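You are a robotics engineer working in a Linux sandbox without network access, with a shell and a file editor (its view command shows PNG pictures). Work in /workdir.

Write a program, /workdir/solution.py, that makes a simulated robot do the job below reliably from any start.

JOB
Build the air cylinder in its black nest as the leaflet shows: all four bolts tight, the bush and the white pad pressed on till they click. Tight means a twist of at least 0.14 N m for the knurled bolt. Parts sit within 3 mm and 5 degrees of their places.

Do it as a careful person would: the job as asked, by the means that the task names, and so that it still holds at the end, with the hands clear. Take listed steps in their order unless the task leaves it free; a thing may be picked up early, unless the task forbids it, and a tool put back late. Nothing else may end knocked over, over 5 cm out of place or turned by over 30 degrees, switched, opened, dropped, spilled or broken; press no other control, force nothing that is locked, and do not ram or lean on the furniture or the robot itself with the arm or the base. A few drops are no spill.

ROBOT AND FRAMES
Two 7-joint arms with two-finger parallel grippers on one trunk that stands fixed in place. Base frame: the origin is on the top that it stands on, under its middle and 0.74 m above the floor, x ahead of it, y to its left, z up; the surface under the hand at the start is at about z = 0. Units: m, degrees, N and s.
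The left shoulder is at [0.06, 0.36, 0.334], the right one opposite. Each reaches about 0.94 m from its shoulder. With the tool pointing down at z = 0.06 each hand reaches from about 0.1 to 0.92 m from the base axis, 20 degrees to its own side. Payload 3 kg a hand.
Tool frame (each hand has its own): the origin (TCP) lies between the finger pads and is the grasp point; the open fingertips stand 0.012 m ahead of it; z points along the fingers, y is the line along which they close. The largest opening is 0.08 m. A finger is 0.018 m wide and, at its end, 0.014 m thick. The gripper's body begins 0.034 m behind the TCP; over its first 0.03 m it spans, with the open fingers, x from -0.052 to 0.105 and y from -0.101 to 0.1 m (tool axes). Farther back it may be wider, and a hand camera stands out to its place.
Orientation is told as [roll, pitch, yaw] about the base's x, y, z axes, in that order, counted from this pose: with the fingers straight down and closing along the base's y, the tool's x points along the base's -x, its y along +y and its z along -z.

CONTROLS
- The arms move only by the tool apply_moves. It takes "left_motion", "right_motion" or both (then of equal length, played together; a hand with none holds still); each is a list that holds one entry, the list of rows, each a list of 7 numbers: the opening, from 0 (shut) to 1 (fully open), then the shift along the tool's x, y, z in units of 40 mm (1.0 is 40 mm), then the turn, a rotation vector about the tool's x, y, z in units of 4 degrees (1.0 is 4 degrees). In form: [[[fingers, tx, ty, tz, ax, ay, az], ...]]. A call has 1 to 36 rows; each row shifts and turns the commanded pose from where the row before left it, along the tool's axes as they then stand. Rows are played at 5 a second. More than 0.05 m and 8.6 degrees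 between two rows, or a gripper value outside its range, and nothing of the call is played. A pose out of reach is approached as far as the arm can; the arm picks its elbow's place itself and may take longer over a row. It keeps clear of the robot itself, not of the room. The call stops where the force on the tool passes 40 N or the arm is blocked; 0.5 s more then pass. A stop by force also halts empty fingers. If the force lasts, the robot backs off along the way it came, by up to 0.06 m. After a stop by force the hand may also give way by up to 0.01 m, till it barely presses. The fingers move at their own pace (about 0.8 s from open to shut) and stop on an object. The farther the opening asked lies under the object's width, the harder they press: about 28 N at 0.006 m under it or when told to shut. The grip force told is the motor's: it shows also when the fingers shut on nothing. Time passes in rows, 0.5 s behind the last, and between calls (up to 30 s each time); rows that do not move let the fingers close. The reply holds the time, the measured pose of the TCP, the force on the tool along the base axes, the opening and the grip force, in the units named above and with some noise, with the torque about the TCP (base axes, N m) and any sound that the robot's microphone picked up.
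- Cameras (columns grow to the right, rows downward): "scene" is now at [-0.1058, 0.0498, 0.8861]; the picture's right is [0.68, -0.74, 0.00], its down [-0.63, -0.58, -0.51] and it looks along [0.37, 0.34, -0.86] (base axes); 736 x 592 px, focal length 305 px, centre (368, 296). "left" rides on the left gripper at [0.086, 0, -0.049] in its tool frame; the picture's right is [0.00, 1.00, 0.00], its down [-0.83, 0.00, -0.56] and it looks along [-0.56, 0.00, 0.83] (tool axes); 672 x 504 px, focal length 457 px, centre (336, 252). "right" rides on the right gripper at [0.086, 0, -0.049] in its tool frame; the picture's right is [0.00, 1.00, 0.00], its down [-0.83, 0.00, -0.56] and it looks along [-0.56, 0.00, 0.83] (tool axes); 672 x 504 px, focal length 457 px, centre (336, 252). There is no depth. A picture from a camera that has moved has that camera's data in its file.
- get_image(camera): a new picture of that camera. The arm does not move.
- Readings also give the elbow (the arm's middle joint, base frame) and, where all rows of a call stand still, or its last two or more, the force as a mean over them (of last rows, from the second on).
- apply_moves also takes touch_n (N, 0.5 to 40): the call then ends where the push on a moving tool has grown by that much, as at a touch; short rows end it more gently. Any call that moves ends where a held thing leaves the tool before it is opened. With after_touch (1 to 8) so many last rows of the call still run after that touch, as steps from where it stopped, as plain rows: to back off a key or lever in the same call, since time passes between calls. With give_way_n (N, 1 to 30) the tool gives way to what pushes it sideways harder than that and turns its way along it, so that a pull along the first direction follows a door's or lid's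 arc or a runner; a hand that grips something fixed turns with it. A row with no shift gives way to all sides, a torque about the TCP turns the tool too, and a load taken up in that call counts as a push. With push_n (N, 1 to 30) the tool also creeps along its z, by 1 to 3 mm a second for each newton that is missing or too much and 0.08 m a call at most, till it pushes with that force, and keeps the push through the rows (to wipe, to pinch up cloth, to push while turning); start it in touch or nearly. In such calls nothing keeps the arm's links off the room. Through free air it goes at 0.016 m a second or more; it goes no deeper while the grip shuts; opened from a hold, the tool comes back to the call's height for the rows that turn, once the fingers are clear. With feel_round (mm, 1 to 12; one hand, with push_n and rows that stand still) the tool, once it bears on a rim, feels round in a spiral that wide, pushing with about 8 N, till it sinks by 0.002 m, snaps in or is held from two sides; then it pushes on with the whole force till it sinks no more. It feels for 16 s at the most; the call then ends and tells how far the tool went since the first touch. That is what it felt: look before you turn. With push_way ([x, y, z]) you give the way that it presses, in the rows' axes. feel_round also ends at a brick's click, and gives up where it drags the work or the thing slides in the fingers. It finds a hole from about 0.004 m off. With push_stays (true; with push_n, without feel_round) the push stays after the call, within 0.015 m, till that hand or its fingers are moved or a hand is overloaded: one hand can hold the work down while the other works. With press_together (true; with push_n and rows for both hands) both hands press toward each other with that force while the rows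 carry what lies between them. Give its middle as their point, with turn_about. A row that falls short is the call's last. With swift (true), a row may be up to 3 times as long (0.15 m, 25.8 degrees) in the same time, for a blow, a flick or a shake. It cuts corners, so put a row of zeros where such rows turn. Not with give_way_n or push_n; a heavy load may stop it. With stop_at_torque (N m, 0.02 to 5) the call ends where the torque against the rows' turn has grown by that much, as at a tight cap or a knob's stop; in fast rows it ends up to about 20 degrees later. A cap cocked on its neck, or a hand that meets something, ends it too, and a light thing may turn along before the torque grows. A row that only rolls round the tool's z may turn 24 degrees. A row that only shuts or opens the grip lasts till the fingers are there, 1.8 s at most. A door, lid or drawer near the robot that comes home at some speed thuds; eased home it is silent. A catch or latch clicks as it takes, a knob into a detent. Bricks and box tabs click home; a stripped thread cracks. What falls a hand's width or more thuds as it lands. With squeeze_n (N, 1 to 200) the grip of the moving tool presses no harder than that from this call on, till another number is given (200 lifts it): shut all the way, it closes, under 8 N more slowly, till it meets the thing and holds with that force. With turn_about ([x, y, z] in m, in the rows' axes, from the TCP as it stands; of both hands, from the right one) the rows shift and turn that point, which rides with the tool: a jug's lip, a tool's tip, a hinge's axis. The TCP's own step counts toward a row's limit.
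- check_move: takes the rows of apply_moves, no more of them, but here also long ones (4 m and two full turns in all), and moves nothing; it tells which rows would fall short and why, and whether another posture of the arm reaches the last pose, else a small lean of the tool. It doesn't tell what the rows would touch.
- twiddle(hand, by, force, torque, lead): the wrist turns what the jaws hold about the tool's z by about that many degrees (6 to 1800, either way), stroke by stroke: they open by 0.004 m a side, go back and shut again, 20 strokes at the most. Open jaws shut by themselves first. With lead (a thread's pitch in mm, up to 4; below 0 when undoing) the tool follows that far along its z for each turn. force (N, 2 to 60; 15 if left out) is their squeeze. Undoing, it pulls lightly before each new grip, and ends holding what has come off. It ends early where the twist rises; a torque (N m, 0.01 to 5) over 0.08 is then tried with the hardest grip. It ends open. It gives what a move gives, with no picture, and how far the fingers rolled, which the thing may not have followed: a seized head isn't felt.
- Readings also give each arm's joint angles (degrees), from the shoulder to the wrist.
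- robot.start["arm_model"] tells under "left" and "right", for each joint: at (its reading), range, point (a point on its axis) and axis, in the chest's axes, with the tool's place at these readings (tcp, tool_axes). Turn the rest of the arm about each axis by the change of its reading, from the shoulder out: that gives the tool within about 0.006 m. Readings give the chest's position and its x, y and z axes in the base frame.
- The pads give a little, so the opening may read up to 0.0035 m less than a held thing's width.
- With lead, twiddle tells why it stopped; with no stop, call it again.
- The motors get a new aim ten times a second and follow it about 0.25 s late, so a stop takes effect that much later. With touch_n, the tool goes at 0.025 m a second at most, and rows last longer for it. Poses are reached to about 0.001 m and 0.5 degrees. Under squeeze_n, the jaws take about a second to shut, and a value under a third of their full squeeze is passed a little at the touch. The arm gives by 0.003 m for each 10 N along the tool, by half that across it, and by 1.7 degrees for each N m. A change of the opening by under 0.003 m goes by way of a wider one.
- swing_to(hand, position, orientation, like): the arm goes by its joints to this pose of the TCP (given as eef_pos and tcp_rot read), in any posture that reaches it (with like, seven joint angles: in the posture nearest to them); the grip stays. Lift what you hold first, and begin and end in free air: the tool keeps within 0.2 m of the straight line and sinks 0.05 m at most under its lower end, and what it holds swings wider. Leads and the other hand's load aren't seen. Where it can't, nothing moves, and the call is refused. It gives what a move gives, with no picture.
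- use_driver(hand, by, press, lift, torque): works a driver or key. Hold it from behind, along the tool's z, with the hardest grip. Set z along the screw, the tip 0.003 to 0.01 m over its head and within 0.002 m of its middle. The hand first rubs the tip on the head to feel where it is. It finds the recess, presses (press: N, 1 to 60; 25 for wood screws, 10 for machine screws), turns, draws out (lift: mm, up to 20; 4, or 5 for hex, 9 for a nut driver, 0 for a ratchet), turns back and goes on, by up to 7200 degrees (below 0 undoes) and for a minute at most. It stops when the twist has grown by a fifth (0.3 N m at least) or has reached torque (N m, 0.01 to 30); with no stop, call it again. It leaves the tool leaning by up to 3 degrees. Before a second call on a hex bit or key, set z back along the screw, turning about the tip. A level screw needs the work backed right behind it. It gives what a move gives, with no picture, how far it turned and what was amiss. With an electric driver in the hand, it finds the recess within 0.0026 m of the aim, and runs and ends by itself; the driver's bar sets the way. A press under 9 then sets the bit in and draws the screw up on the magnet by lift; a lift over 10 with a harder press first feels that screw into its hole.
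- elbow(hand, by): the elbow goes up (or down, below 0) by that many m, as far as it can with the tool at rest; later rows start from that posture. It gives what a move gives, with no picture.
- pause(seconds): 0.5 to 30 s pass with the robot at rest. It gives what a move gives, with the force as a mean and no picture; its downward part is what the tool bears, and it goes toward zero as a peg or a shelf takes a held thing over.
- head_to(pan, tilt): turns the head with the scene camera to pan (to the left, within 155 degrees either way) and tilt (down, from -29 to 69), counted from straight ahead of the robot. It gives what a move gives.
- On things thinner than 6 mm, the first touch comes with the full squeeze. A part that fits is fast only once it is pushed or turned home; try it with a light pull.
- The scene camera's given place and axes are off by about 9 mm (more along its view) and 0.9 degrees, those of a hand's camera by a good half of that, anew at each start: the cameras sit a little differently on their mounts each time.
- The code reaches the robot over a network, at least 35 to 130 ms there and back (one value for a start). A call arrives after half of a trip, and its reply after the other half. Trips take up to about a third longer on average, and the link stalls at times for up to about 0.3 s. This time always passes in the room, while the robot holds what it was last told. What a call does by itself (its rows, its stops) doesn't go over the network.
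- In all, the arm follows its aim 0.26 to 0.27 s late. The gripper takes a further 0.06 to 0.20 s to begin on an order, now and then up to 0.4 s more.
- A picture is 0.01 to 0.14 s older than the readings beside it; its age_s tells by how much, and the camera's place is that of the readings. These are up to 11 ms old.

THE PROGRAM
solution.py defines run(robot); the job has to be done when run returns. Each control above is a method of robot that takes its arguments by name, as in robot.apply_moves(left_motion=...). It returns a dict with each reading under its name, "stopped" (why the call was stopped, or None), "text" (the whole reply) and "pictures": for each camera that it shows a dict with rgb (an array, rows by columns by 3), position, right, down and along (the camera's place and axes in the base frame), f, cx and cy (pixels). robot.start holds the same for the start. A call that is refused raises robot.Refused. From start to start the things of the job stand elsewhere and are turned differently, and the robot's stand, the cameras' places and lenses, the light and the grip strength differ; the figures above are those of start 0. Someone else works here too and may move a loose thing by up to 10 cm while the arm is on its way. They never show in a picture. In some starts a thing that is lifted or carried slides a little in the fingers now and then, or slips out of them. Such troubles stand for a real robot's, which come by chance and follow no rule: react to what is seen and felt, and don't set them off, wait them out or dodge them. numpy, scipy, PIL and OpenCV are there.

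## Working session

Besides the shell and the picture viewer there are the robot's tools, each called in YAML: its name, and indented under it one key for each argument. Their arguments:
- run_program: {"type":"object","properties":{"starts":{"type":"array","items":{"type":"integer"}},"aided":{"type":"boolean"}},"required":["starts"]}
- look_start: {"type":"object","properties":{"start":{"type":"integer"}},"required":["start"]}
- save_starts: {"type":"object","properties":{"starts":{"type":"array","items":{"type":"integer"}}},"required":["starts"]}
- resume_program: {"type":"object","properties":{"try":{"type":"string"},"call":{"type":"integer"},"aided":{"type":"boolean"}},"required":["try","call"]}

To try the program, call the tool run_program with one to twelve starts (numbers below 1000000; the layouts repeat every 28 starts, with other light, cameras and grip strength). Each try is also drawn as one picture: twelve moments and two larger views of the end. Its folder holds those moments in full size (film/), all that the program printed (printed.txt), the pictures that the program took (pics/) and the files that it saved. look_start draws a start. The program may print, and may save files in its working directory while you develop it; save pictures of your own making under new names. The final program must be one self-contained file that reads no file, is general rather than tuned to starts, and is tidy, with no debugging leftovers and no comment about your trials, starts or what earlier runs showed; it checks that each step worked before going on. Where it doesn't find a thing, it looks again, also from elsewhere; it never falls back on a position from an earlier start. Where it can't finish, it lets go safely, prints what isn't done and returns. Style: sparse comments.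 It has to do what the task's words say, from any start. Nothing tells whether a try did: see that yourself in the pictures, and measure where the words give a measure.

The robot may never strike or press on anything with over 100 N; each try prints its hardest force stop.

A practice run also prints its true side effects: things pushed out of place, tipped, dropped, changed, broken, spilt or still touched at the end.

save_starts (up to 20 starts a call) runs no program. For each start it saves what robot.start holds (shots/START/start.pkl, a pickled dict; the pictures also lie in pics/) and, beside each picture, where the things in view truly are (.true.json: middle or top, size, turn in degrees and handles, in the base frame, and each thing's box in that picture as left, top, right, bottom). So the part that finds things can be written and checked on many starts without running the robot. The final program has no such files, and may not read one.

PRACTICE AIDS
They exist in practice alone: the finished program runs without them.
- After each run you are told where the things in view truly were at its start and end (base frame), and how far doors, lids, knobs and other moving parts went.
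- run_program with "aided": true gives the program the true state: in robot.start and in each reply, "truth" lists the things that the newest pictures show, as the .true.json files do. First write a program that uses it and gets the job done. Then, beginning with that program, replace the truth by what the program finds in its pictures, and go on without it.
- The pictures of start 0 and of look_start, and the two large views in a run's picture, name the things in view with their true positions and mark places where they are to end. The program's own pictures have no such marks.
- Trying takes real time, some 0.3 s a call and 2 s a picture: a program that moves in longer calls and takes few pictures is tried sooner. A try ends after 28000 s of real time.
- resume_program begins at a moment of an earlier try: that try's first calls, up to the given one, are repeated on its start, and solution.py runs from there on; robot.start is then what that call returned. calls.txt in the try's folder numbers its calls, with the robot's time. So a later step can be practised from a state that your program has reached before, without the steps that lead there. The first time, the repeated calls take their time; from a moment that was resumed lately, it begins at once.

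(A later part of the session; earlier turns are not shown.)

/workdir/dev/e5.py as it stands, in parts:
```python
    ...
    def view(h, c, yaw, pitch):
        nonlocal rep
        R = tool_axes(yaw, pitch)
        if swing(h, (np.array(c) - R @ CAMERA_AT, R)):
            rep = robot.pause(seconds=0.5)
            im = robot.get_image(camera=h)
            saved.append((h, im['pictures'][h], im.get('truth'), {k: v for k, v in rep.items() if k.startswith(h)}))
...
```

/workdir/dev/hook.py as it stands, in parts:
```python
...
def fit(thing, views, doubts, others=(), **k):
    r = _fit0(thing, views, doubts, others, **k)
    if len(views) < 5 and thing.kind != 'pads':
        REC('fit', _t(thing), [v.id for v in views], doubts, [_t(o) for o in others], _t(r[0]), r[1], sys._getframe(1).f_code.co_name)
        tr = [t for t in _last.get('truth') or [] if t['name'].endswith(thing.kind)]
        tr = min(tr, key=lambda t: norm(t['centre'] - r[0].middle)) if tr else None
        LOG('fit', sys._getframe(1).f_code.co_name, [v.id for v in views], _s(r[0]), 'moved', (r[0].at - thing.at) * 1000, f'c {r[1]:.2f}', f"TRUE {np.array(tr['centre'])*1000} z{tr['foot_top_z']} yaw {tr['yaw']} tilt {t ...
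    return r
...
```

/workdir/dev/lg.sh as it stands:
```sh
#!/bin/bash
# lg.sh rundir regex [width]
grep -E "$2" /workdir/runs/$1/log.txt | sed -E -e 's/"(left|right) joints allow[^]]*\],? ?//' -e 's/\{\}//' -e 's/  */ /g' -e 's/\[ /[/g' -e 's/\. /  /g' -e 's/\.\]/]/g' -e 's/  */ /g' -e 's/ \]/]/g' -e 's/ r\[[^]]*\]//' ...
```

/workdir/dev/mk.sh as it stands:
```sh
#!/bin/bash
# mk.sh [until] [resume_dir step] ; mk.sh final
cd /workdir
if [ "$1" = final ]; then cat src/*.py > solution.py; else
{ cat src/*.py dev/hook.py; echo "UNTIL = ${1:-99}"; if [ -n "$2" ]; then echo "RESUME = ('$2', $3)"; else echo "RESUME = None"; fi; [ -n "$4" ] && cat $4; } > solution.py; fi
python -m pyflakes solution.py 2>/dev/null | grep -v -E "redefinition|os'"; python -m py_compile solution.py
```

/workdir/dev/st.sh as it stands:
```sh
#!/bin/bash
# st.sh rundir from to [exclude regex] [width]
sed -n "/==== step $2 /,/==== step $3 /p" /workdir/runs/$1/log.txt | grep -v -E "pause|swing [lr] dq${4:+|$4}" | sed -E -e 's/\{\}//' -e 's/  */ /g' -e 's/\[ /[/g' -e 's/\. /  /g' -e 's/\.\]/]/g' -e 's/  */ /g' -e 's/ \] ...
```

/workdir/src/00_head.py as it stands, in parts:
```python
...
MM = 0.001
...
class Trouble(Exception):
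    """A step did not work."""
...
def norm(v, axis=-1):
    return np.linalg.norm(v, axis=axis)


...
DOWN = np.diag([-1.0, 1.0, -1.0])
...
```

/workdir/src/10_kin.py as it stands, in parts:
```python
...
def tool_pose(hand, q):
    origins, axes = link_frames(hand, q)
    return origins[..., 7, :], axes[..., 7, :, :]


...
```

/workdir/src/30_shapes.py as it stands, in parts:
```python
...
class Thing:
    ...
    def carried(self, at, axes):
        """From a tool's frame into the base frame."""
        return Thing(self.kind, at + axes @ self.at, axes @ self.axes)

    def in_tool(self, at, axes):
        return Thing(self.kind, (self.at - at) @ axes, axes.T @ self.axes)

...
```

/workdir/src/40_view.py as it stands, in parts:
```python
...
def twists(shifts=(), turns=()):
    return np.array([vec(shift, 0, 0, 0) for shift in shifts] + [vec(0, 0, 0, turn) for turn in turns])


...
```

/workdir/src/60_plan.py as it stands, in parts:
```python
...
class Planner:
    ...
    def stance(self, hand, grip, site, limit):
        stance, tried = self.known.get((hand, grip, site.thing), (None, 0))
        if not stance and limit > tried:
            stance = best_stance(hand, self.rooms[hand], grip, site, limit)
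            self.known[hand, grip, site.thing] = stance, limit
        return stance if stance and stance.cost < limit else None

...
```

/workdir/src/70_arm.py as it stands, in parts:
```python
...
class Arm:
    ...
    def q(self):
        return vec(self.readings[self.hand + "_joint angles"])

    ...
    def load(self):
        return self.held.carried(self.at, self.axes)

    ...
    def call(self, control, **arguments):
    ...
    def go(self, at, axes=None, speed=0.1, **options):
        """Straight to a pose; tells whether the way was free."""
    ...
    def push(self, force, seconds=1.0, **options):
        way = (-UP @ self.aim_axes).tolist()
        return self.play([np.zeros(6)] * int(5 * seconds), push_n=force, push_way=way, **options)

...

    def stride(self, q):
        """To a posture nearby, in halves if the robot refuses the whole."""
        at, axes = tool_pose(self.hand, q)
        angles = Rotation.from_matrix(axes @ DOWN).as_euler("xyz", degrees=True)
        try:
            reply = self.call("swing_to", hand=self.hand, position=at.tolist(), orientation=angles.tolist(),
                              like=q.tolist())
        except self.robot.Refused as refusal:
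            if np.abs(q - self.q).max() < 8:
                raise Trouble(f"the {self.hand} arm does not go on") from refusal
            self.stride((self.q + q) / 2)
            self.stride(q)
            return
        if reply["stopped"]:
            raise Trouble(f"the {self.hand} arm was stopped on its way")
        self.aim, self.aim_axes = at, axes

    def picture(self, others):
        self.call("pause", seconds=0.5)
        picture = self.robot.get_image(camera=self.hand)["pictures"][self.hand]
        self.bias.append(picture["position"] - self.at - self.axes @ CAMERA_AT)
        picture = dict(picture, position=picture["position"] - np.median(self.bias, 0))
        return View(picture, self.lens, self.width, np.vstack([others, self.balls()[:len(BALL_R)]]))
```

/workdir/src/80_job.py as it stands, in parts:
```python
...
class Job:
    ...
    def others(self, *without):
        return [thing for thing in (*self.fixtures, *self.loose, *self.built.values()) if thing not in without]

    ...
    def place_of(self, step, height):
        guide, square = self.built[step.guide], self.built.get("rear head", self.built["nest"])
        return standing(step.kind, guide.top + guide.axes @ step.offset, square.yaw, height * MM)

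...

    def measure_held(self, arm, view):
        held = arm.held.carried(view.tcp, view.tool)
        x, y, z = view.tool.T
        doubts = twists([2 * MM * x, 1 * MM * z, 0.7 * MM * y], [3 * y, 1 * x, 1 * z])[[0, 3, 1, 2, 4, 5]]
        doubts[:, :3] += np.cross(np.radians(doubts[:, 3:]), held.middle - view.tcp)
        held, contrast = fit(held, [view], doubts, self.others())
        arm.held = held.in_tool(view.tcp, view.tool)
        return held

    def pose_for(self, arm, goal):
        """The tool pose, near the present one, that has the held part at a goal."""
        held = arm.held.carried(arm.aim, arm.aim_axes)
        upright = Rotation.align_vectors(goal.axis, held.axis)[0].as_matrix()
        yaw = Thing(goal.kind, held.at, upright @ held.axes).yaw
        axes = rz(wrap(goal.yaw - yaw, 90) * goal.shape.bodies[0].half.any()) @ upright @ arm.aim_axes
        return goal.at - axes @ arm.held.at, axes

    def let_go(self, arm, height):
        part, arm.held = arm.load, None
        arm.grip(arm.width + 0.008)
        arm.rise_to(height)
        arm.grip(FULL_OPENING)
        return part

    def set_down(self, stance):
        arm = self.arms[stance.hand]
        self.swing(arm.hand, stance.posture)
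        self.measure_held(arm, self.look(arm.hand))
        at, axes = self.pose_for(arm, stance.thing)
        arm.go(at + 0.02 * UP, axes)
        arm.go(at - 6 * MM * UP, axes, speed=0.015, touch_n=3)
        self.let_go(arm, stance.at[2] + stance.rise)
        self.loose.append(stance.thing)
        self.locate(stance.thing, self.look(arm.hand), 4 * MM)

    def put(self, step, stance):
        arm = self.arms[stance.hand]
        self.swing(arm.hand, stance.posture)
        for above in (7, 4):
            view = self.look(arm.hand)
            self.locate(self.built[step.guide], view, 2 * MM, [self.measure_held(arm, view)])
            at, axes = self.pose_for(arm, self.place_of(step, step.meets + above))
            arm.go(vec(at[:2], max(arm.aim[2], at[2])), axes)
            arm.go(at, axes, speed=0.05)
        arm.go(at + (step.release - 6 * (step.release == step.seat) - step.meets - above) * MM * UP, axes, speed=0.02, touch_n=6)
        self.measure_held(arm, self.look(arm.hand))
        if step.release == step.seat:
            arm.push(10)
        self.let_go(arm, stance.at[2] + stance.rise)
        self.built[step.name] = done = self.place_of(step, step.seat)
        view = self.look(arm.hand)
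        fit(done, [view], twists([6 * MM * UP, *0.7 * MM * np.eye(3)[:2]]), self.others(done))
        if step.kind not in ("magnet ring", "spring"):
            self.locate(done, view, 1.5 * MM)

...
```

View /workdir/dev/leaflet.png

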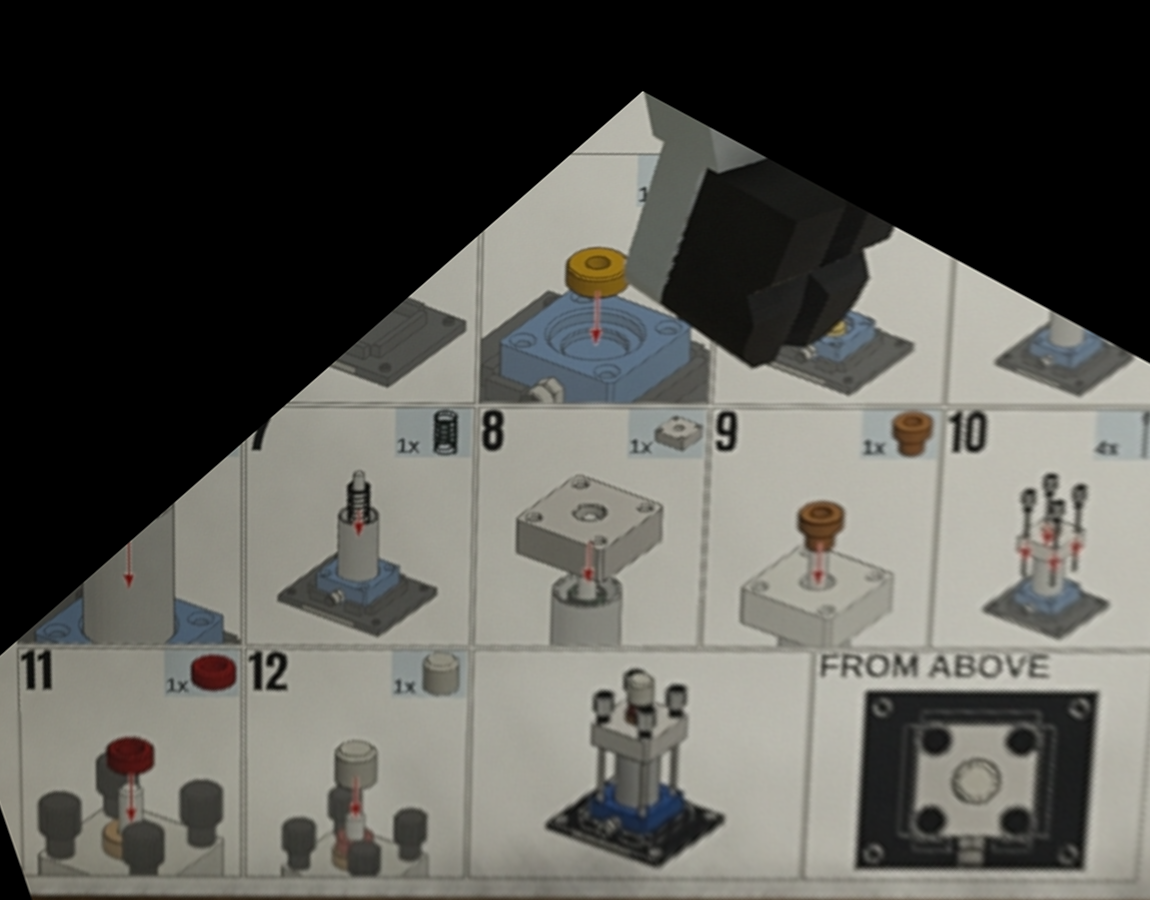

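```bash
cd /workdir && cat dev/held.py dev/ref.py; dev/lg.sh 018_start121 "REFUSED|TROUBLE" 400
```

```text
exec(open('/workdir/dev/lib.py').read())
def D(held,v,a,b,c,d):
    x,y,z=v.tool.T; doubts=twists([a*MM*x,a*MM*z,c*MM*y],[b*y,d*x,d*z])[[0,3,1,2,4,5]]
    doubts[:,:3]+=np.cross(np.radians(doubts[:,3:]),held.middle-v.tcp); return doubts
for run in sys.argv[1:]:
    V,F,L=rec(run); ref=None
    for i,f in enumerate(F):
        if 'held' not in f['caller']: continue
        v=V[f['ids'][0]]
        if ref is None or ref.kind!=f['thing'].kind:
            g=F[i-1]; r=fit(g['thing'],[V[g['ids'][0]]],g['doubts']*2,g['others'])[0]
            ref=f['thing'].in_tool(v.tcp,v.tool); ref.at+=(r.at-g['res'].at)@v.tool*(1,0,1)
        h=ref.carried(v.tcp,v.tool); s=f"{v.id} {h.kind:12}"
        for a in ((.3,.4,.3,.3),(4,5,.5,.5)):
            r,c=fit(h,[v],D(h,v,*a),f['others']); s+=f' | {np.round((r.at-h.at)@v.tool*1000,1)} {(turn_of(r.axes@h.axes.T)@v.tool)[1]:.1f} c{c:.2f}'
        print(' '.join(s.split()))
exec(open('/workdir/dev/lib.py').read()); import re
ok=[]
for run in sys.argv[1:]:
    last=None; seen=set()
    for l in open(f'/workdir/runs/{run}/log.txt'):
        m=re.search(r's (\w+) ([lr]) .* q\[([^]]*)\]',l)
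        if m: h=HANDS[m[2]=='r']; last=vec(list(map(float,m[3].split()))); (m[1]=='swing') and ok.append((*last,own_gap(arm_balls(h,last))*1000))
        m=re.search(r'REFUSED.*\[([^]]*)\]',l)
        if m and m[1] not in seen:
            seen.add(m[1]); q=vec(list(map(float,m[1].split()))); Q=np.linspace(last,q,5); P=tool_pose(h,Q)[0]
            print(l.split()[0],h[0],last.astype(int),q.astype(int),'own',(own_gap(arm_balls(h,Q))*1000).round(),'p',(P[-1]*1000).round(),'sink',round((min(P[0,2],P[-1,2])-P[:,2].min())*1000))
ok=np.array(ok); print(ok.min(0),ok.max(0)); print(np.sort(ok[:,5])[:8],np.sort(ok[:,3])[-8:],np.sort(ok[:,7])[:8].round(),np.sort(ok[:,6])[:8])
275 swing_to REFUSED it found no way there; nothing moved [27 1 -25 161 86 9 -76]
!! TROUBLE in put a call was refused: it found no way there; nothing moved
!! TROUBLE in take the spring is no longer where it was
328 swing_to REFUSED it found no way there; nothing moved [30 1 -27 161 86 9 -77]
!! TROUBLE in put a call was refused: it found no way there; nothing moved
!! TROUBLE in take the spring is no longer where it was
!! TROUBLE in take the spring is no longer where it was
401 swing_to REFUSED it found no way there; nothing moved [29 1 -27 160 87 9 -78]
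!! TROUBLE in put a call was refused: it found no way there; nothing moved
!! TROUBLE in take the spring is no longer where it was
```

```bash
cd /workdir && dev/st.sh 018_start121 2 3 "" 230
```

```text
==== step 2 barrel after call 146 real 224 cpu 19
>> take stance barrel right rise 70 [278.3 149.5 60] [0 0 75] q[66 19 0 127 0 35 -8] cost 0.2
 147 apply r o80 -> [327.2 263.5 83.8] [0.2 -3.9 21.9] F[0.2 0.1 -0.6] w80.0 
fit locate [151] barrel [278.1 150.3 0] yaw 0.0 moved [-0.2 0.8 0] c 0.39 TRUE [279 151 35] z[0.0, 0.07] yaw 96.0 tilt 0
 152 apply r touch_n: 6 o80 d[-0.7 0.4 36] -> [278.4 150.3 94.2] [0.1 -0.1 75] F[0.2 0.7 0.3] w80.0 
 err [0.3 0 0.2] [0.1 0.1 0]
fit locate [154] barrel [278.2 150.5 0] yaw 0.0 moved [0.2 0.2 0] c 0.34 TRUE [279 151 35] z[0.0, 0.07] yaw 96.0 tilt 0
 155 apply r o50 d[-0.2 -0.1 0] -> [278.4 150.3 94.3] [0.1 -0.1 75] F[-0.6 -0.7 0.1] w49.9 
 err [0.2 -0.2 0.3] [0.1 0.1 0]
 156 apply r touch_n: 6 o50 d[0 0 34] -> [277.8 150.9 60.2] [0.1 -0.1 75] F[-0.5 -0.4 -0.1] w49.9 
 err [-0.4 0.4 0.2] [0.1 0.1 0]
 157 apply r o0 -> [277.8 150.8 60.2] [0.1 -0.1 75] F[-0.8 -0.9 1.2] w37.9 
 158 apply r o0 d[0 0 -70] -> [277.7 150.4 131.1] [0.2 -0.1 75] F[-0.8 -0.5 0.1] w37.9 
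 err [-0.5 -0.1 1.1] [0.1 0.2 0] foot [277.5 150.2 70.9]
fit measure_held [160] barrel [278 150.4 71.4] yaw 0.1 lean [-0.3 -0.7] moved [0.3 0 0.6] c 0.34 TRUE [278 150 106] z[0.071, 0.141] yaw 96.0 tilt 0
>> put barrel stance barrel right rise 41 [330.4 265.1 86] [0 0 21.7] q[65 37 2 96 -2 47 46] cost 0.2
fit measure_held [164] barrel [329.5 265.3 68.1] yaw -52.9 lean [-0.5 0.2] moved [-0.5 -0.1 0.4] c 0.44 TRUE [330 265 102] z[0.067, 0.137] yaw 43.0 tilt 0
fit locate [164] rear head [329.8 265.4 8] yaw -0.4 moved [-0.6 0.3 0] c 0.33 TRUE [322 265 20] z[0.008, 0.032] yaw -90.0 tilt 0
 165 apply r o0 d[-0.4 0.5 0] -> [330.7 265.8 126.7] [0.4 -0.1 21.5] F[-0.1 1 0.1] w37.9 
 err [0.2 0.1 -0.3] [0.2 -0.1 -0.2] foot [330 265.7 67.4]
 166 apply r o0 d[0 -0.1 28.7] -> [329.4 266.1 98.5] [0.4 -0.2 21.5] F[-0.3 -0.1 0.4] w37.9 
 err [-1.1 0.4 0.2] [0.2 -0.2 -0.2] foot [328.8 266 39.2]
fit measure_held [168] barrel [328.7 266 39.8] yaw -53.4 lean [-0.4 -0.1] moved [-0.1 -0.1 0.2] c 0.52 TRUE [329 266 73] z[0.038, 0.108] yaw 42.0 tilt 0
fit locate [168] rear head [329.9 265.3 8] yaw -0.4 moved [0.1 -0.1 0] c 0.34 TRUE [322 265 20] z[0.008, 0.032] yaw -90.0 tilt 0
 169 apply r o0 d[-0.3 -0.2 0] -> [330.3 266.6 98.4] [0.4 -0.2 21.5] F[-0.5 0.4 -1.7] w37.9 
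 err [-0.6 1 0.1] [0 -0.4 -0.2] foot [329.6 266.4 39.3]
 170 apply r o0 d[0 0 3.2] -> [330.6 266.1 95.5] [0.4 -0.2 21.5] F[-0.4 -0.3 -1.5] w37.9 
 err [-0.3 0.5 0.4] [0 -0.4 -0.2] foot [329.9 265.9 36.4]
 171 apply r touch_n: 6 o0 d[0 -0.1 16] -> [330.4 266.2 90.9] [0.4 -0.1 21.5] F[-0.6 -0.2 0.2] w37.9 TOUCH 
 err [-0.5 0.6 11.8] [0 -0.3 -0.2] foot [329.6 265.9 31.8]
fit measure_held [173] barrel [329.7 266.2 32.2] yaw -53.4 lean [-0.6 0] moved [0.1 0 0.2] c 0.54 TRUE [330 266 66] z[0.031, 0.101] yaw 42.0 tilt 0
 174 apply r push_n: 10 o0 -> [330.7 266.3 90.7] [0.4 -0.1 21.5] F[-2.6 -4.8 10] w37.9 
 175 apply r o46 -> [330.7 266.2 90.7] [0.4 -0.1 21.5] F[-0.5 0.3 0.3] w45.7 
 176 apply r o46 d[0.1 0.3 -36.3] -> [331.1 265.9 122.2] [0.4 0.2 21.5] F[0 0.3 0] w45.7 
 err [0.4 -0.4 -4.8] [-0.1 0 -0.2]
 177 apply r o80 -> [331 266.1 122.3] [0.4 0.2 21.5] F[0 -0.8 0.1] w79.5 
fit put [179] barrel [329.4 265.7 26] yaw -0.4 moved [-0.5 0.4 0] c 0.40 TRUE [330 266 61] z[0.026, 0.096] yaw 42.0 tilt 0
fit locate [179] barrel [329.4 265.7 26] yaw -0.4 moved [-0.4 0.4 0] c 0.40 TRUE [330 266 61] z[0.026, 0.096] yaw 42.0 tilt 0
==== step 3 piston after call 179 real 277 cpu 20
```

```bash
cd /workdir && python - <<'E'
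import re
p='src/70_arm.py'; s=open(p).read()
a=s.index("    def stride(self, q):"); b=s.index("    def picture(self")
s=s[:a]+'''    def stride(self, q, halvings=2):
        """To a posture nearby. What the robot refuses is done in halves, and at last in a straight line."""
        at, axes = tool_pose(self.hand, q)
        angles = Rotation.from_matrix(axes @ DOWN).as_euler("xyz", degrees=True)
        try:
            if not self.call("swing_to", hand=self.hand, position=at.tolist(), orientation=angles.tolist(),
                             like=q.tolist())["stopped"]:
                self.aim, self.aim_axes = at, axes
        except self.robot.Refused:
            for half in ((self.q + q) / 2, q) if halvings else ():
                self.stride(half, halvings - 1)
            if not halvings:
                self.go(at, axes)
        if norm(self.at - at) > 0.012:
            self.aim, self.aim_axes = self.at, self.axes
            raise Trouble(f"the {self.hand} arm was stopped on its way")

'''+s[b:]
open(p,'w').write(s)
p='src/80_job.py'; s=open(p).read()
a=s.index("    def measure_held("); b=s.index("    def pose_for(")
s=s[:a]+'''    def measure_held(self, arm, view):
        """The held part as a view shows it. It counts as having slid only if that matches clearly better."""
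        held = arm.held.carried(view.tcp, view.tool)
        x, y, z = view.tool.T
        fits = []
        for shift, turn in (0.4 * MM, 0.4), (4 * MM, 5):
            doubts = twists([shift * x, shift * z, 0.4 * MM * y], [turn * y, 0.4 * x, 0.4 * z])[[0, 3, 1, 2, 4, 5]]
            doubts[:, :3] += np.cross(np.radians(doubts[:, 3:]), held.middle - view.tcp)
            fits.append(fit(held, [view], doubts, self.others()))
        held = fits[fits[1][1] > fits[0][1] + 0.08][0]
        arm.held = held.in_tool(view.tcp, view.tool)
        return held

'''+s[b:]
s=s.replace('''        self.let_go(arm, stance.at[2] + stance.rise)
        self.built[step.name] = done = self.place_of(step, step.seat)
''','''        part = self.let_go(arm, stance.at[2] + stance.rise)
        self.built[step.name] = done = self.place_of(step, step.seat)
        if step.kind in ("bolt", "bush", "pad"):
            done.at[2] = part.at[2]
''')
s=s.replace("            arm.push(10)\n","            arm.push(10, feel_round=3) if arm.load.at[2] > (step.meets - 3) * MM else arm.push(10)\n")
open(p,'w').write(s)
E
dev/mk.sh
```

```text
(no output)
```

run_program:
  starts: [121,112,113,118]
  aided: true

```text
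start 121: the program ran to its end; ended at 1111 s after 699 calls; force stops 0; side effects: none; picture: runs/020_start121/film.png
truly, at the start (base frame, m): rear head middle [0.289, 0.391, 0.012], turned -115.0 degrees; cushion ring middle [0.234, 0.228, 0.005], turned 32.0 degrees; cylinder barrel middle [0.279, 0.151, 0.035], turned 96.0 degrees; piston middle [0.428, 0.217, 0.056], turned -28.0 degrees; magnet ring middle [0.462, 0.293, 0.005], turned -173.0 degrees; front head middle [0.088, 0.222, 0.011], turned -13.0 degrees; wiper ring middle [0.441, 0.352, 0.005], turned -144.0 degrees; guide bush middle [0.161, 0.045, 0.011], turned 82.0 degrees; clamp pad middle [0.209, 0.103, 0.011], turned -103.0 degrees; knurled bolt middle [0.409, 0.156, 0.067], turned 86.0 degrees; knurled bolt middle [0.406, 0.111, 0.067], turned 86.0 degrees; knurled bolt middle [0.403, 0.066, 0.067], turned 86.0 degrees; knurled bolt middle [0.402, 0.02, 0.067], turned 86.0 degrees; leaflet middle [0.594, 0.305, 0.133], turned -90.0 degrees; bolt block middle [0.405, 0.088, 0.028], turned -94.0 degrees; spark guard middle [0.36, -0.107, 0.029], turned -86.0 degrees
truly, at the end (base frame, m): rear head middle [0.321, 0.249, 0.045], turned 89.0 degrees; cylinder barrel middle [0.329, 0.208, 0.039], turned -4.0 degrees; piston middle [0.329, 0.181, 0.034], turned 13.0 degrees; return spring middle [0.328, 0.194, 0.032], turned -12.0 degrees; front head middle [0.329, 0.168, 0.035], turned -90.0 degrees; wiper ring middle [0.335, 0.341, 0.005], turned -104.0 degrees; guide bush middle [0.328, 0.123, 0.024], turned -164.0 degrees; clamp pad middle [0.329, 0.28, 0.019], turned 69.0 degrees; knurled bolt middle [0.35, 0.189, 0.016], turned -6.0 degrees; knurled bolt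 middle [0.35, 0.183, 0.059], turned -15.0 degrees; knurled bolt middle [0.307, 0.182, 0.059], turned -173.0 degrees; knurled bolt middle [0.307, 0.192, 0.017], turned 0.0 degrees; bolt block middle [0.405, 0.088, 0.028], turned -94.0 degrees; leaflet middle [0.594, 0.305, 0.133], turned -90.0 degrees; probe cradle middle [0.215, -0.076, 0.012], turned -87.0 degrees; spark guard middle [0.36, -0.107, 0.029], turned -86.0 degrees
5.7, 52.1, 57.7]
right_elbow: [0.1551, -0.1077, 0.5226]
chest position: [0.0001, -0.0002, 0.3341]
chest axes: [[1.0, 0.0, 0.0], [0.0, 1.0, 0.0], [0.0, 0.0, 1.0]]
head pan, tilt: [30.9, 60.6]
heard: pop
fingers rolled: 140.0
strokes: 3
stopped: it has come off its thread and is still held
clock: 749.4
left_eef_pos: [0.2658, 0.3601, 0.7452]
left_tcp_rot: [0.0, -20.1, 0 .0283
right_finger_force: 0.0
right_joint angles: [85.1, 32.4, -19.2, 103.3, 14.0, 46.5, 33.9]
right_elbow: [0.1067, -0.1271, 0.5608]
chest position: [0.0001, -0.0002, 0.3341]
chest axes: [[1.0, 0.0, 0.0], [0.0, 1.0, 0.0], [0.0, 0.0, 1.0]]
head pan, tilt: [30.9, 60.6]
fingers rolled: 20.0
strokes: 1
clock: 940.3
left_eef_pos: [0.2658, 0.3601, 0.7452]
left_tcp_rot: [0.0, -20.1, 0 , 103.3, 1.7, 46.0, -79.9]
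right_elbow: [0.1392, -0.1405, 0.5615]
chest position: [0.0001, -0.0002, 0.3341]
chest axes: [[1.0, 0.0, 0.0], [0.0, 1.0, 0.0], [0.0, 0.0, 1.0]]
head pan, tilt: [30.9, 60.6]
fingers rolled: 523.0
strokes: 7
stopped: it turns too hard, or the strokes slip, at about 0.13 N m
clock: 955.6
left_eef_pos: [0.2658, 0.3601, 0.7452]
left_tcp_rot: [0.0, -20.1, 0  0.0285
right_finger_force: 0.0
right_joint angles: [62.5, 33.5, 1.9, 99.0, -1.4, 47.6, -50.0]
right_elbow: [0.1693, -0.1427, 0.5544]
chest position: [0.0001, -0.0002, 0.3341]
chest axes: [[1.0, 0.0, 0.0], [0.0, 1.0, 0.0], [0.0, 0.0, 1.0]]
head pan, tilt: [30.9, 60.6]
fingers rolled: 20.0
strokes: 1
clock: 1014.3
left_eef_pos: [0.2657, 0.3601, 0.7452]
left_tcp_rot: [0.0, -20.1,  ight_joint angles: [37.1, 37.8, 31.3, 98.8, -24.9, 49.6, -82.4]
right_elbow: [0.232, -0.1781, 0.54]
chest position: [0.0001, -0.0002, 0.3341]
chest axes: [[1.0, 0.0, 0.0], [0.0, 1.0, 0.0], [0.0, 0.0, 1.0]]
head pan, tilt: [30.9, 60.6]
fingers rolled: 31.0
strokes: 1
stopped: the grip shut on nothing
clock: 1028.8
left_eef_pos: [0.2659, 0.36, 0.7452]
left_tcp_rot: [0.0, -20.1, 0.  angles: [64.6, 37.2, 5.2, 92.6, -4.2, 50.3, -63.8]
right_elbow: [0.164, -0.1256, 0.5384]
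chest position: [0.0001, -0.0002, 0.3341]
chest axes: [[1.0, 0.0, 0.0], [0.0, 1.0, 0.0], [0.0, 0.0, 1.0]]
head pan, tilt: [30.9, 60.6]
fingers rolled: 0.0
strokes: 0
stopped: the jaws are shut, and hold nothing
  File "solution.py", line 1496, in press
    arm, stance = self.hover(self.work_site(part), grip)
                  ~~~~~~~~~~^^^^^^^^^^^^^^^^^^^^^^^^^^^^
  File "solution.py", line 1484, in hover
    raise Trouble(f"no arm gets at the {site.thing.kind}")
<run_path>.Trouble: no arm gets at the pad

start 112: the program ran to its end; ended at 795 s after 598 calls; force stops 0; side effects: none; picture: runs/020_start112/film.png
truly, at the start (base frame, m): cushion ring middle [0.42, 0.61, 0.005], turned 142.0 degrees; cylinder barrel middle [0.265, 0.58, 0.035], turned 174.0 degrees; piston middle [0.357, 0.616, 0.056], turned -27.0 degrees; return spring middle [0.358, 0.563, 0.02], turned -76.0 degrees; wiper ring middle [0.192, 0.305, 0.005], turned -6.0 degrees; guide bush middle [0.433, 0.4, 0.011], turned -18.0 degrees; clamp pad middle [0.269, 0.267, 0.011], turned -99.0 degrees; knurled bolt middle [0.358, 0.328, 0.067], turned 103.0 degrees; knurled bolt middle [0.368, 0.283, 0.067], turned 103.0 degrees; knurled bolt middle [0.378, 0.24, 0.067], turned 103.0 degrees; knurled bolt middle [0.389, 0.196, 0.067], turned 103.0 degrees; leaflet middle [0.587, 0.552, 0.133], turned -91.0 degrees; leaflet middle [0.584, -0.21, 0.133], turned -90.0 degrees; spark guard middle [0.36, 0.093, 0.029], turned -86.0 degrees; end stop middle [0.3, 0.075, 0.018], turned 90.0 degrees; bolt block middle [0.373, 0.262, 0.028], turned -77.0 degrees
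truly, at the end (base frame, m): rear head middle [0.322, 0.465, 0.02], turned -90.0 degrees; cylinder barrel middle [0.33, 0.465, 0.061], turned 162.0 degrees; piston middle [0.33, 0.465, 0.088], turned -24.0 degrees; front head middle [0.33, 0.465, 0.101], turned 0.0 degrees; wiper ring middle [0.192, 0.305, 0.005], turned -6.0 degrees; guide bush middle [0.33, 0.465, 0.111], turned -7.0 degrees; clamp pad middle [0.269, 0.267, 0.011], turned -99.0 degrees; knurled bolt middle [0.308, 0.487, 0.085], turned 128.0 degrees; knurled bolt middle [0.308, 0.444, 0.085], turned 118.0 degrees; knurled bolt middle [0.351, 0.444, 0.085], turned 132.0 degrees; knurled bolt middle [0.351, 0.487, 0.084], turned 170.0 degrees; leaflet middle [0.587, 0.552, 0.133], turned -91.0 degrees; bolt block middle [0.373, 0.262, 0.028], turned -77.0 degrees; probe cradle middle [0.215, 0.124, 0.012], turned -87.0 degrees; spark guard middle [0.36, 0.093, 0.029], turned -86.0 degrees; end stop middle [0.3, 0.075, 0.018], turned 90.0 degrees
clock: 740.9
left_eef_pos: [0.3521, 0.4869, 0.148]
left_tcp_rot: [0.0, 0.0, 24.9 dth: 0.0802
right_finger_force: 0.1
right_joint angles: [0.2, -50.1, 0.0, 100.2, 0.0, 109.9, 0.0]
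right_elbow: [-0.1294, -0.3596, 0.601]
chest position: [-0.0001, 0.0, 0.3339]
chest axes: [[1.0, 0.0, 0.0], [0.0, 1.0, 0.0], [0.0, 0.0, 1.0]]
head pan, tilt: [44.9, 60.8]
fingers rolled: 20.0
strokes: 1
clock: 791.1
left_eef_pos: [0.3502, 0.488, 0.1494]
left_tcp_rot: [-0.5, -0.1, -1 .1, 0.0, 100.2, 0.1, 109.9, 0.0]
right_elbow: [-0.1294, -0.3596, 0.601]
chest position: [-0.0001, 0.0, 0.3339]
chest axes: [[1.0, 0.0, 0.0], [0.0, 1.0, 0.0], [0.0, 0.0, 1.0]]
head pan, tilt: [44.9, 60.8]
heard: pop
fingers rolled: 60.0
strokes: 2
stopped: it has come off its thread and is still held
              ~~^^^^^^^^^^^^
  File "solution.py", line 1510, in tighten
    arm, stance = self.hover(site, grip)
                  ~~~~~~~~~~^^^^^^^^^^^^
  File "solution.py", line 1484, in hover
    raise Trouble(f"no arm gets at the {site.thing.kind}")
<run_path>.Trouble: no arm gets at the bolt

start 113: the program ran to its end; ended at 516 s after 416 calls; force stops 1, the hardest at 40 N; side effects: none; picture: runs/020_start113/film.png
truly, at the start (base frame, m): rear head middle [0.236, 0.728, 0.012], turned -114.0 degrees; cushion ring middle [0.21, 0.54, 0.005], turned -4.0 degrees; cylinder barrel middle [0.253, 0.377, 0.035], turned 100.0 degrees; piston middle [0.409, 0.472, 0.056], turned 145.0 degrees; magnet ring middle [0.158, 0.578, 0.005], turned -30.0 degrees; return spring middle [0.467, 0.5, 0.02], turned 68.0 degrees; front head middle [0.339, 0.606, 0.011], turned -167.0 degrees; wiper ring middle [0.11, 0.504, 0.005], turned 156.0 degrees; guide bush middle [0.48, 0.188, 0.011], turned -4.0 degrees; clamp pad middle [0.312, 0.35, 0.011], turned 23.0 degrees; knurled bolt middle [0.366, 0.352, 0.067], turned 99.0 degrees; knurled bolt middle [0.373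, 0.306, 0.067], turned 99.0 degrees; knurled bolt middle [0.381, 0.262, 0.067], turned 99.0 degrees; knurled bolt middle [0.389, 0.217, 0.067], turned 99.0 degrees; spark guard middle [0.36, 0.093, 0.029], turned -86.0 degrees; end stop middle [0.3, 0.075, 0.018], turned 90.0 degrees
truly, at the end (base frame, m): rear head middle [0.323, 0.466, 0.02], turned -90.0 degrees; cylinder barrel middle [0.33, 0.466, 0.061], turned -5.0 degrees; piston middle [0.331, 0.466, 0.088], turned 152.0 degrees; front head middle [0.472, 0.631, 0.011], turned 171.0 degrees; guide bush middle [0.48, 0.188, 0.011], turned -4.0 degrees; clamp pad middle [0.312, 0.35, 0.011], turned 23.0 degrees; knurled bolt middle [0.366, 0.352, 0.067], turned 99.0 degrees; knurled bolt middle [0.373, 0.306, 0.067], turned 99.0 degrees; knurled bolt middle [0.381, 0.262, 0.067], turned 99.0 degrees; knurled bolt middle [0.389, 0.217, 0.067], turned 99.0 degrees; leaflet middle [0.6, 0.504, 0.133], turned -91.0 degrees; bolt block middle [0.377, 0.284, 0.028], turned -81.0 degrees
spring: the hand met something above the spring
spring: the hand met something above the spring
front head: the front head is not in the fingers
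front head: no arm gets at the front head
front head: no arm gets at the front head
front head: no arm gets at the front head
front head: no arm gets at the front head
front head: no arm gets at the front head
front head: no arm gets at the front head
~~^^^^^^^^^^^^^^
  File "solution.py", line 1559, in run
    job.do(step)
    ~~~~~~^^^^^^
  File "solution.py", line 1621, in _do
    return _do0(s, step)
  File "solution.py", line 1547, in do
    raise Trouble(f"the {step.name} is not in place")
<run_path>.Trouble: the front head is not in place

start 118: the program ran to its end; ended at 1507 s after 892 calls; force stops 1, the hardest at 40 N; side effects: none; picture: runs/020_start118/film.png
truly, at the start (base frame, m): piston middle [0.436, 0.529, 0.056], turned -96.0 degrees; magnet ring middle [0.28, 0.644, 0.005], turned 125.0 degrees; front head middle [0.395, 0.281, 0.011], turned 120.0 degrees; wiper ring middle [0.339, 0.495, 0.005], turned -155.0 degrees; guide bush middle [0.156, 0.255, 0.011], turned 120.0 degrees; clamp pad middle [0.255, 0.293, 0.011], turned -124.0 degrees; knurled bolt middle [0.311, 0.237, 0.067], turned 52.0 degrees; knurled bolt middle [0.283, 0.201, 0.067], turned 52.0 degrees; knurled bolt middle [0.255, 0.165, 0.067], turned 52.0 degrees; knurled bolt middle [0.228, 0.129, 0.067], turned 52.0 degrees; leaflet middle [0.588, 0.397, 0.133], turned -91.0 degrees; spark guard middle [0.36, -0.007, 0.029], turned -86.0 degrees; end stop middle [0.3, -0.025, 0.018], turned 90.0 degrees; bolt block middle [0.269, 0.183, 0.028], turned -128.0 degrees
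truly, at the end (base frame, m): rear head middle [0.316, 0.37, 0.046], turned 102.0 degrees; cylinder barrel middle [0.316, 0.411, 0.041], turned -53.0 degrees; piston middle [0.311, 0.439, 0.037], turned -171.0 degrees; front head middle [0.309, 0.451, 0.035], turned -78.0 degrees; wiper ring middle [0.344, 0.497, 0.005], turned -154.0 degrees; guide bush middle [0.306, 0.467, 0.033], turned -171.0 degrees; clamp pad middle [0.255, 0.293, 0.011], turned -124.0 degrees; knurled bolt middle [0.332, 0.441, 0.059], turned -175.0 degrees; knurled bolt middle [0.291, 0.427, 0.06], turned -130.0 degrees; knurled bolt middle [0.334, 0.435, 0.017], turned 10.0 degrees; knurled bolt middle [0.292, 0.426, 0.017], turned -113.0 degrees; leaflet middle [0.589, 0.398, 0.133], turned -91.0 degrees; bolt block middle [0.269, 0.183, 0.028], turned -128.0 degrees

right_elbow: [0.1814, -0.098, 0.4841]
chest position: [0.0001, 0.0, 0.334]
chest axes: [[1.0, 0.0, 0.0], [0.0, 1.0, 0.0], [0.0, 0.0, 1.0]]
head pan, tilt: [32.9, 59.9]
stops so far: 1, the hardest at 40 N
fingers rolled: 881.0
strokes: 7
stopped: the twist at the wrist rose to the torque asked for
clock: 1138.3
left_eef_pos: [0.2663, 0.3597, 0.7451]
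left_tcp_rot: [-0.1, -20.0, right_joint angles: [66.5, 51.1, 1.4, 68.0, -1.2, 61.1, -47.2]
right_elbow: [0.1762, -0.0859, 0.4679]
chest position: [0.0001, 0.0, 0.334]
chest axes: [[1.0, 0.0, 0.0], [0.0, 1.0, 0.0], [0.0, 0.0, 1.0]]
head pan, tilt: [32.9, 59.9]
stops so far: 1, the hardest at 40 N
fingers rolled: 20.0
strokes: 1
clock: 1190.9
left_eef_pos: [0.2663, 0.3597, 0.7451]
left_tcp_rot: [-0.1, -20.0, 8, -5.5]
right_elbow: [0.1918, -0.0928, 0.4699]
chest position: [0.0001, 0.0, 0.334]
chest axes: [[1.0, 0.0, 0.0], [0.0, 1.0, 0.0], [0.0, 0.0, 1.0]]
head pan, tilt: [32.9, 59.9]
stops so far: 1, the hardest at 40 N
fingers rolled: 40.0
strokes: 2
stopped: it has come off its thread and is still held
clock: 1210.3
left_eef_pos: [0.2664, 0.3597, 0.745]
left_tcp_rot: [-0.1, -20.0,  ght_joint angles: [65.5, 59.5, 11.6, 53.9, -11.0, 67.4, -39.3]
right_elbow: [0.1757, -0.0695, 0.4218]
chest position: [0.0001, 0.0, 0.334]
chest axes: [[1.0, 0.0, 0.0], [0.0, 1.0, 0.0], [0.0, 0.0, 1.0]]
head pan, tilt: [32.9, 59.9]
stops so far: 1, the hardest at 40 N
fingers rolled: 20.0
strokes: 1
clock: 1321.2
left_eef_pos: [0.2664, 0.3597, 0.745]
left_tcp_rot: [-0.1, -20.0,  , 53.5, -32.3, 70.8, -152.6]
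right_elbow: [0.2065, -0.0776, 0.4124]
chest position: [0.0001, 0.0, 0.334]
chest axes: [[1.0, 0.0, 0.0], [0.0, 1.0, 0.0], [0.0, 0.0, 1.0]]
head pan, tilt: [32.9, 59.9]
stops so far: 1, the hardest at 40 N
fingers rolled: 50.0
strokes: 1
stopped: the grip shut on nothing
wiper ring: the wiper ring is no longer where it was
wiper ring: the wiper ring is no longer where it was
wiper ring: the wiper ring is no longer where it was
wiper ring: the wiper ring is no longer where it was
wiper ring: the wiper ring is no longer where it was
wiper ring: the wiper ring is no longer where it was
wiper ring: the wiper ring is no longer where it was
~~^^^^^^^^^^^^^^
  File "solution.py", line 1559, in run
    job.do(step)
    ~~~~~~^^^^^^
  File "solution.py", line 1621, in _do
    return _do0(s, step)
  File "solution.py", line 1547, in do
    raise Trouble(f"the {step.name} is not in place")
<run_path>.Trouble: the wiper ring is not in place
```

```bash
cd /workdir; dev/st.sh 020_start112 7 9 "err " 230
```

```text
==== step 7 bush after call 354 real 549 cpu 32
>> take stance bush left rise 70 [434.6 400.7 26.3] [0 18 7.5] q[-8 8 2 148 0 42 1] cost 0.2
 355 apply l o80 -> [333.3 465.1 198.1] [-0.1 53.9 0.1] F[-0.4 0.4 0.5] w79.8 
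fit locate [359] bush [432.3 400.1 0] yaw 0.0 moved [0.1 -0.2 0] c 0.49 TRUE [433 400 11] z[0.0, 0.021] yaw -18.0 tilt 0
 360 apply l touch_n: 6 o80 d[-15.6 -0.2 47.5] -> [435.1 399.3 45.7] [0 18.1 7.4] F[0.1 -0.2 0.4] w79.8 
fit locate [362] bush [432.5 400.3 0] yaw 0.0 moved [0.2 0.1 0] c 0.47 TRUE [433 400 11] z[0.0, 0.021] yaw -18.0 tilt 0
 363 apply l o36 d[-0.2 0.1 -0.1] -> [434.7 400 45.9] [0 18 7.4] F[0.5 -0.1 0.5] w36.3 
 364 apply l touch_n: 6 o36 d[-6.2 0 19] -> [434.6 401 26.4] [0 18.1 7.4] F[0.1 0.2 -0.8] w36.3 
 365 apply l o0 -> [434.6 401.1 26.4] [0 18 7.4] F[0.2 0.7 -0.1] w23.1 
 366 apply l o0 d[21.6 0 -66.6] -> [434.5 400.8 97] [0 18.1 7.4] F[0.1 -0.4 -1.3] w23.1 
fit measure_held [368] bush [432.8 400.7 70.1] yaw -0.1 lean [0.1 0] moved [0.1 0.1 -0.3] c 0.59 TRUE [433 401 81] z[0.07, 0.091] yaw -18.0 tilt 0
fit measure_held [368] bush [432.9 400.8 69.9] yaw -0.1 lean [0.3 0.1] moved [0.2 0.1 -0.5] c 0.59 TRUE [433 401 81] z[0.07, 0.091] yaw -18.0 tilt 0
>> put bush stance bush left rise 79 [333.1 466.6 126.3] [0 18 22.5] q[-21 -23 -1 160 0 60 1] cost 0.3
fit measure_held [374] bush [331.9 466.4 179.1] yaw 14.9 lean [0.2 0] moved [0 0 -0.1] c 0.58 TRUE [332 466 190] z[0.18, 0.201] yaw -3.0 tilt 0
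fit measure_held [374] bush [331.9 466.4 179.1] yaw 14.9 lean [0.4 0.1] moved [0.1 0 -0.2] c 0.58 TRUE [332 466 190] z[0.18, 0.201] yaw -3.0 tilt 0
fit locate [374] piston [330.5 465.4 32] yaw 0.0 moved [-0.3 -0.2 0] c 0.58 TRUE [331 465 88] z[0.032, 0.144] yaw -20.0 tilt 0
 375 apply l o0 d[0.9 -0.2 0.3] -> [333 466.2 206] [0.1 18 22.5] F[0.1 0.2 0.3] w23.1 
 376 apply l o0 d[-8.4 0 26.2] -> [333.2 466.7 178.6] [-0.2 17.5 22.4] F[0.6 -0.1 1] w23.1 
fit measure_held [378] bush [331.6 466 151.8] yaw 14.9 lean [-0.2 0.1] moved [0 0 -0.1] c 0.57 TRUE [331 466 163] z[0.152, 0.173] yaw -3.0 tilt 1
fit measure_held [378] bush [331.6 466 151.7] yaw 14.9 lean [-0.1 0.1] moved [0 0 -0.1] c 0.57 TRUE [331 466 163] z[0.152, 0.173] yaw -3.0 tilt 1
fit locate [378] piston [331.1 465.7 32] yaw 0.0 moved [0.6 0.3 0] c 0.65 TRUE [331 465 88] z[0.032, 0.144] yaw -20.0 tilt 0
 379 apply l o0 d[-0.6 0.1 -0.2] -> [333 466.6 177.3] [-0.2 17.5 22.4] F[-0.5 0.6 -0.3] w23.1 
 380 apply l o0 d[-0.9 0 2.8] -> [332.5 466 175.2] [-0.2 17.5 22.4] F[0 0.1 0.1] w23.0 
 381 apply l touch_n: 6 o0 d[-16.4 0 51.5] -> [333 466.4 126.4] [-0.1 17.5 22.4] F[-0.9 0.2 0.5] w23.0 TOUCH {heard: snap}
fit measure_held [383] bush [331.4 465.7 99.7] yaw 14.9 lean [-0.1 0.1] moved [0 0 0] c 0.46 TRUE [331 466 111] z[0.1, 0.121] yaw -3.0 tilt 0
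fit measure_held [383] bush [330.7 465.4 99.9] yaw 14.9 lean [1.2 0.7] moved [-0.7 -0.3 0.2] c 0.50 TRUE [331 466 111] z[0.1, 0.121] yaw -3.0 tilt 0
 384 apply l push_n: 10 o0 -> [333.8 466.7 126.6] [-0.1 17.6 22.4] F[-2.4 -1 10.1] w23.0 
 385 apply l o31 -> [333.6 466.7 126.5] [-0.1 17.5 22.4] F[0.5 0.7 -0.2] w30.9 
 386 apply l o31 d[23.8 0 -75] -> [333.5 465.1 204.1] [-0.1 17.4 22.4] F[0.2 -1 0.9] w30.9 
 387 apply l o80 -> [333.5 465.2 203.9] [-0.1 17.5 22.4] F[-0.3 -0.2 0.1] w80.0 
fit put [389] bush [331.1 465.3 99.4] yaw 0.0 moved [0 -0.4 -0.3] c 0.56 TRUE [331 465 111] z[0.1, 0.121] yaw -3.0 tilt 0
fit locate [389] bush [331 465.2 99.7] yaw 0.0 moved [-0.1 -0.5 0] c 0.56 TRUE [331 465 111] z[0.1, 0.121] yaw -3.0 tilt 0
>> press bush
fit locate [399] bush [330.5 465.5 99.7] yaw 0.0 moved [-0.6 0.3 0] c 0.53 TRUE [331 465 111] z[0.1, 0.121] yaw -3.0 tilt 0
 400 apply l o13 -> [331.2 465.3 213.2] [0 0.2 59.8] F[-0.5 -0.4 0.1] w12.2 
 401 apply l touch_n: 5 o13 d[0 0.6 83.3] -> [330.2 464.9 133.3] [0 0.2 59.8] F[-0.1 -0.4 0.4] w12.2 TOUCH 
 402 apply l push_n: 10 o13 -> [330.4 465.1 133.3] [0 0.2 59.8] F[-1.2 -1.9 9.7] w12.2 
 403 apply l push_n: 15 o13 -> [330.6 465.3 133.4] [0 0.2 59.8] F[-2.1 -2.4 11.3] w12.2 
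 404 apply l push_n: 20 o13 -> [330.5 465.2 133.3] [0 0.1 59.8] F[-2.3 -2.9 18.5] w12.2 
 405 apply l push_n: 25 o13 -> [330.7 465.4 133.3] [0 0.1 59.8] F[-3.6 -4.5 24.6] w12.2 
 406 apply l push_n: 30 o13 -> [330.6 465.4 133.3] [0 0.1 59.8] F[-3.6 -4.1 31.1] w12.2 
 407 apply l o13 d[0 0 -79.9] -> [330.5 464.8 202.6] [0 0.1 59.8] F[0.3 0.7 -0.2] w12.2 
 408 apply l o80 -> [330.5 464.8 202.3] [0 0.2 59.8] F[0.5 -0.1 0] w79.8 
==== step 8 bolt after call 410 real 669 cpu 35
>> take stance bolt left rise 70 [390.1 194.8 127.3] [0 12 -45] q[28 -12 0 152 -4 51 -14] cost 0.2
 411 apply l o80 -> [330.5 464.8 202.3] [0 0.2 59.8] F[-0.1 0.5 -0.5] w79.8 
fit locate [421] bolt [389.7 195.2 6] yaw 0.0 moved [0.4 -0.4 0] c 0.49 TRUE [389 196 67] z[0.006, 0.128] yaw 103.0 tilt 1
 422 apply l touch_n: 6 o80 d[-9.7 0 42.9] -> [390.6 193.2 153.2] [0 12.1 -45] F[-0.8 -0.1 0.1] w79.8 
fit locate [424] bolt [389.7 195.3 6] yaw 0.0 moved [0 0.1 0] c 0.50 TRUE [389 196 67] z[0.006, 0.128] yaw 103.0 tilt 1
 425 apply l o30 d[0 0.1 0] -> [390.9 193.9 153.3] [0 12.1 -45] F[-0.3 0 -0.1] w29.3 
 426 apply l touch_n: 6 o30 d[-5.4 0 25.4] -> [390.1 193.8 126.7] [0 12.1 -45] F[0.1 -0.3 0] w29.3 
 427 apply l o0 -> [390.5 194.1 126.7] [0.1 12.1 -45] F[-0.7 -0.3 -0.1] w17.0 
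 428 apply l o0 d[14.6 0 -68.5] -> [389.5 193.7 197.2] [0 12.1 -45] F[-0.1 -0.2 -1.3] w17.0 
fit measure_held [430] bolt [387 194.6 76.7] yaw -0.1 lean [0.7 -0.1] moved [-1.6 0.3 0.2] c 0.53 TRUE [388 195 137] z[0.076, 0.199] yaw 103.0 tilt 1
fit measure_held [430] bolt [392.9 189.2 78.5] yaw 0.0 lean [-3.2 3.5] moved [4.3 -5 2] c 0.37 TRUE [388 195 137] z[0.076, 0.199] yaw 103.0 tilt 1
>> put bolt 1 stance bolt left rise 155 [353.3 487 145.3] [0 12 15] q[-25 -32 2 152 0 71 -8] cost 0.3
fit measure_held [435] bolt [352.7 485.6 180.2] yaw 59.9 lean [0.1 0.3] moved [-0.1 0.1 0.1] c 0.52 TRUE [353 486 241] z[0.18, 0.302] yaw 163.0 tilt 1
fit measure_held [435] bolt [352.4 485.5 181.4] yaw 59.9 lean [-0.3 0.2] moved [-0.4 0 1.2] c 0.53 TRUE [353 486 241] z[0.18, 0.302] yaw 163.0 tilt 1
fit locate [435] front head [330.5 465.4 90] yaw 0.0 moved [-0.2 0.3 0] c 0.66 TRUE [331 465 101] z[0.09, 0.112] yaw 0.0 tilt 0
 436 apply l o0 d[-0.2 0.3 0] -> [354.9 487.6 300.4] [0.3 11.3 15] F[0.7 -1 -0.9] w17.0 
 437 apply l o0 d[-12.1 -0.4 59.6] -> [354 486.6 240.2] [0.3 11.3 15.1] F[-0.7 -0.3 -0.7] w17.0 
fit measure_held [439] bolt [353.2 486.3 120.1] yaw 59.9 lean [-0.3 0] moved [0 -0.1 0] c 0.54 TRUE [353 486 181] z[0.12, 0.242] yaw 163.0 tilt 0
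fit measure_held [439] bolt [353.1 486.2 120.3] yaw 59.9 lean [-0.3 0] moved [-0.1 -0.1 0.3] c 0.54 TRUE [353 486 181] z[0.12, 0.242] yaw 163.0 tilt 0
fit locate [439] front head [330.5 465.4 90] yaw -0.0 moved [0 -0.1 0] c 0.68 TRUE [331 465 101] z[0.09, 0.112] yaw 0.0 tilt 0
 440 apply l o0 d[0 -0.2 0] -> [353.9 486.6 240.4] [0.3 11.3 15.1] F[1.1 -0.7 -0.2] w17.0 
 441 apply l o0 d[-0.6 0 3] -> [354 486.6 236.6] [0.3 11.3 15.1] F[0.4 -0.3 -0.7] w17.0 
 442 apply l touch_n: 6 o0 d[-19.5 -0.7 96] -> [354.3 487.5 144.7] [0.4 11.2 15.1] F[-1.7 -0.1 0.5] w17.0 TOUCH 
fit measure_held [444] bolt [352.7 486.9 24.4] yaw 59.9 lean [0 0.1] moved [-1 -0.2 0.1] c 0.53 TRUE [353 487 85] z[0.024, 0.146] yaw 163.0 tilt 1
fit measure_held [444] bolt [352 486.6 25.2] yaw 59.9 lean [0.1 0.1] moved [-1.7 -0.4 0.9] c 0.58 TRUE [353 487 85] z[0.024, 0.146] yaw 163.0 tilt 1
 445 apply l push_n: 10 o0 -> [354.9 487.8 144.7] [0.3 11.3 15.1] F[-1.7 -1.6 8.5] w17.0 
 446 apply l o25 -> [354.7 487.6 144.7] [0.4 11.3 15.1] F[0.4 0.2 -0.1] w25.1 
 447 apply l o25 d[30.9 1.1 -152.5] -> [353.5 486.9 297.1] [0.4 11.2 15.1] F[-0.4 0.3 -0.5] w25.1 
 448 apply l o80 -> [353.6 486.9 297] [0.4 11.2 15.1] F[0.2 0.2 0.1] w79.8 
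fit put [450] bolt [352 487 21.6] yaw 0.0 moved [0 0.1 -2.8] c 0.56 TRUE [352 487 85] z[0.024, 0.146] yaw 163.0 tilt 0
fit locate [450] bolt [351.3 486.8 24.4] yaw 0.0 moved [-0.8 -0.1 0] c 0.55 TRUE [352 487 85] z[0.024, 0.146] yaw 163.0 tilt 0
==== step 9 bolt after call 450 real 753 cpu 40
```

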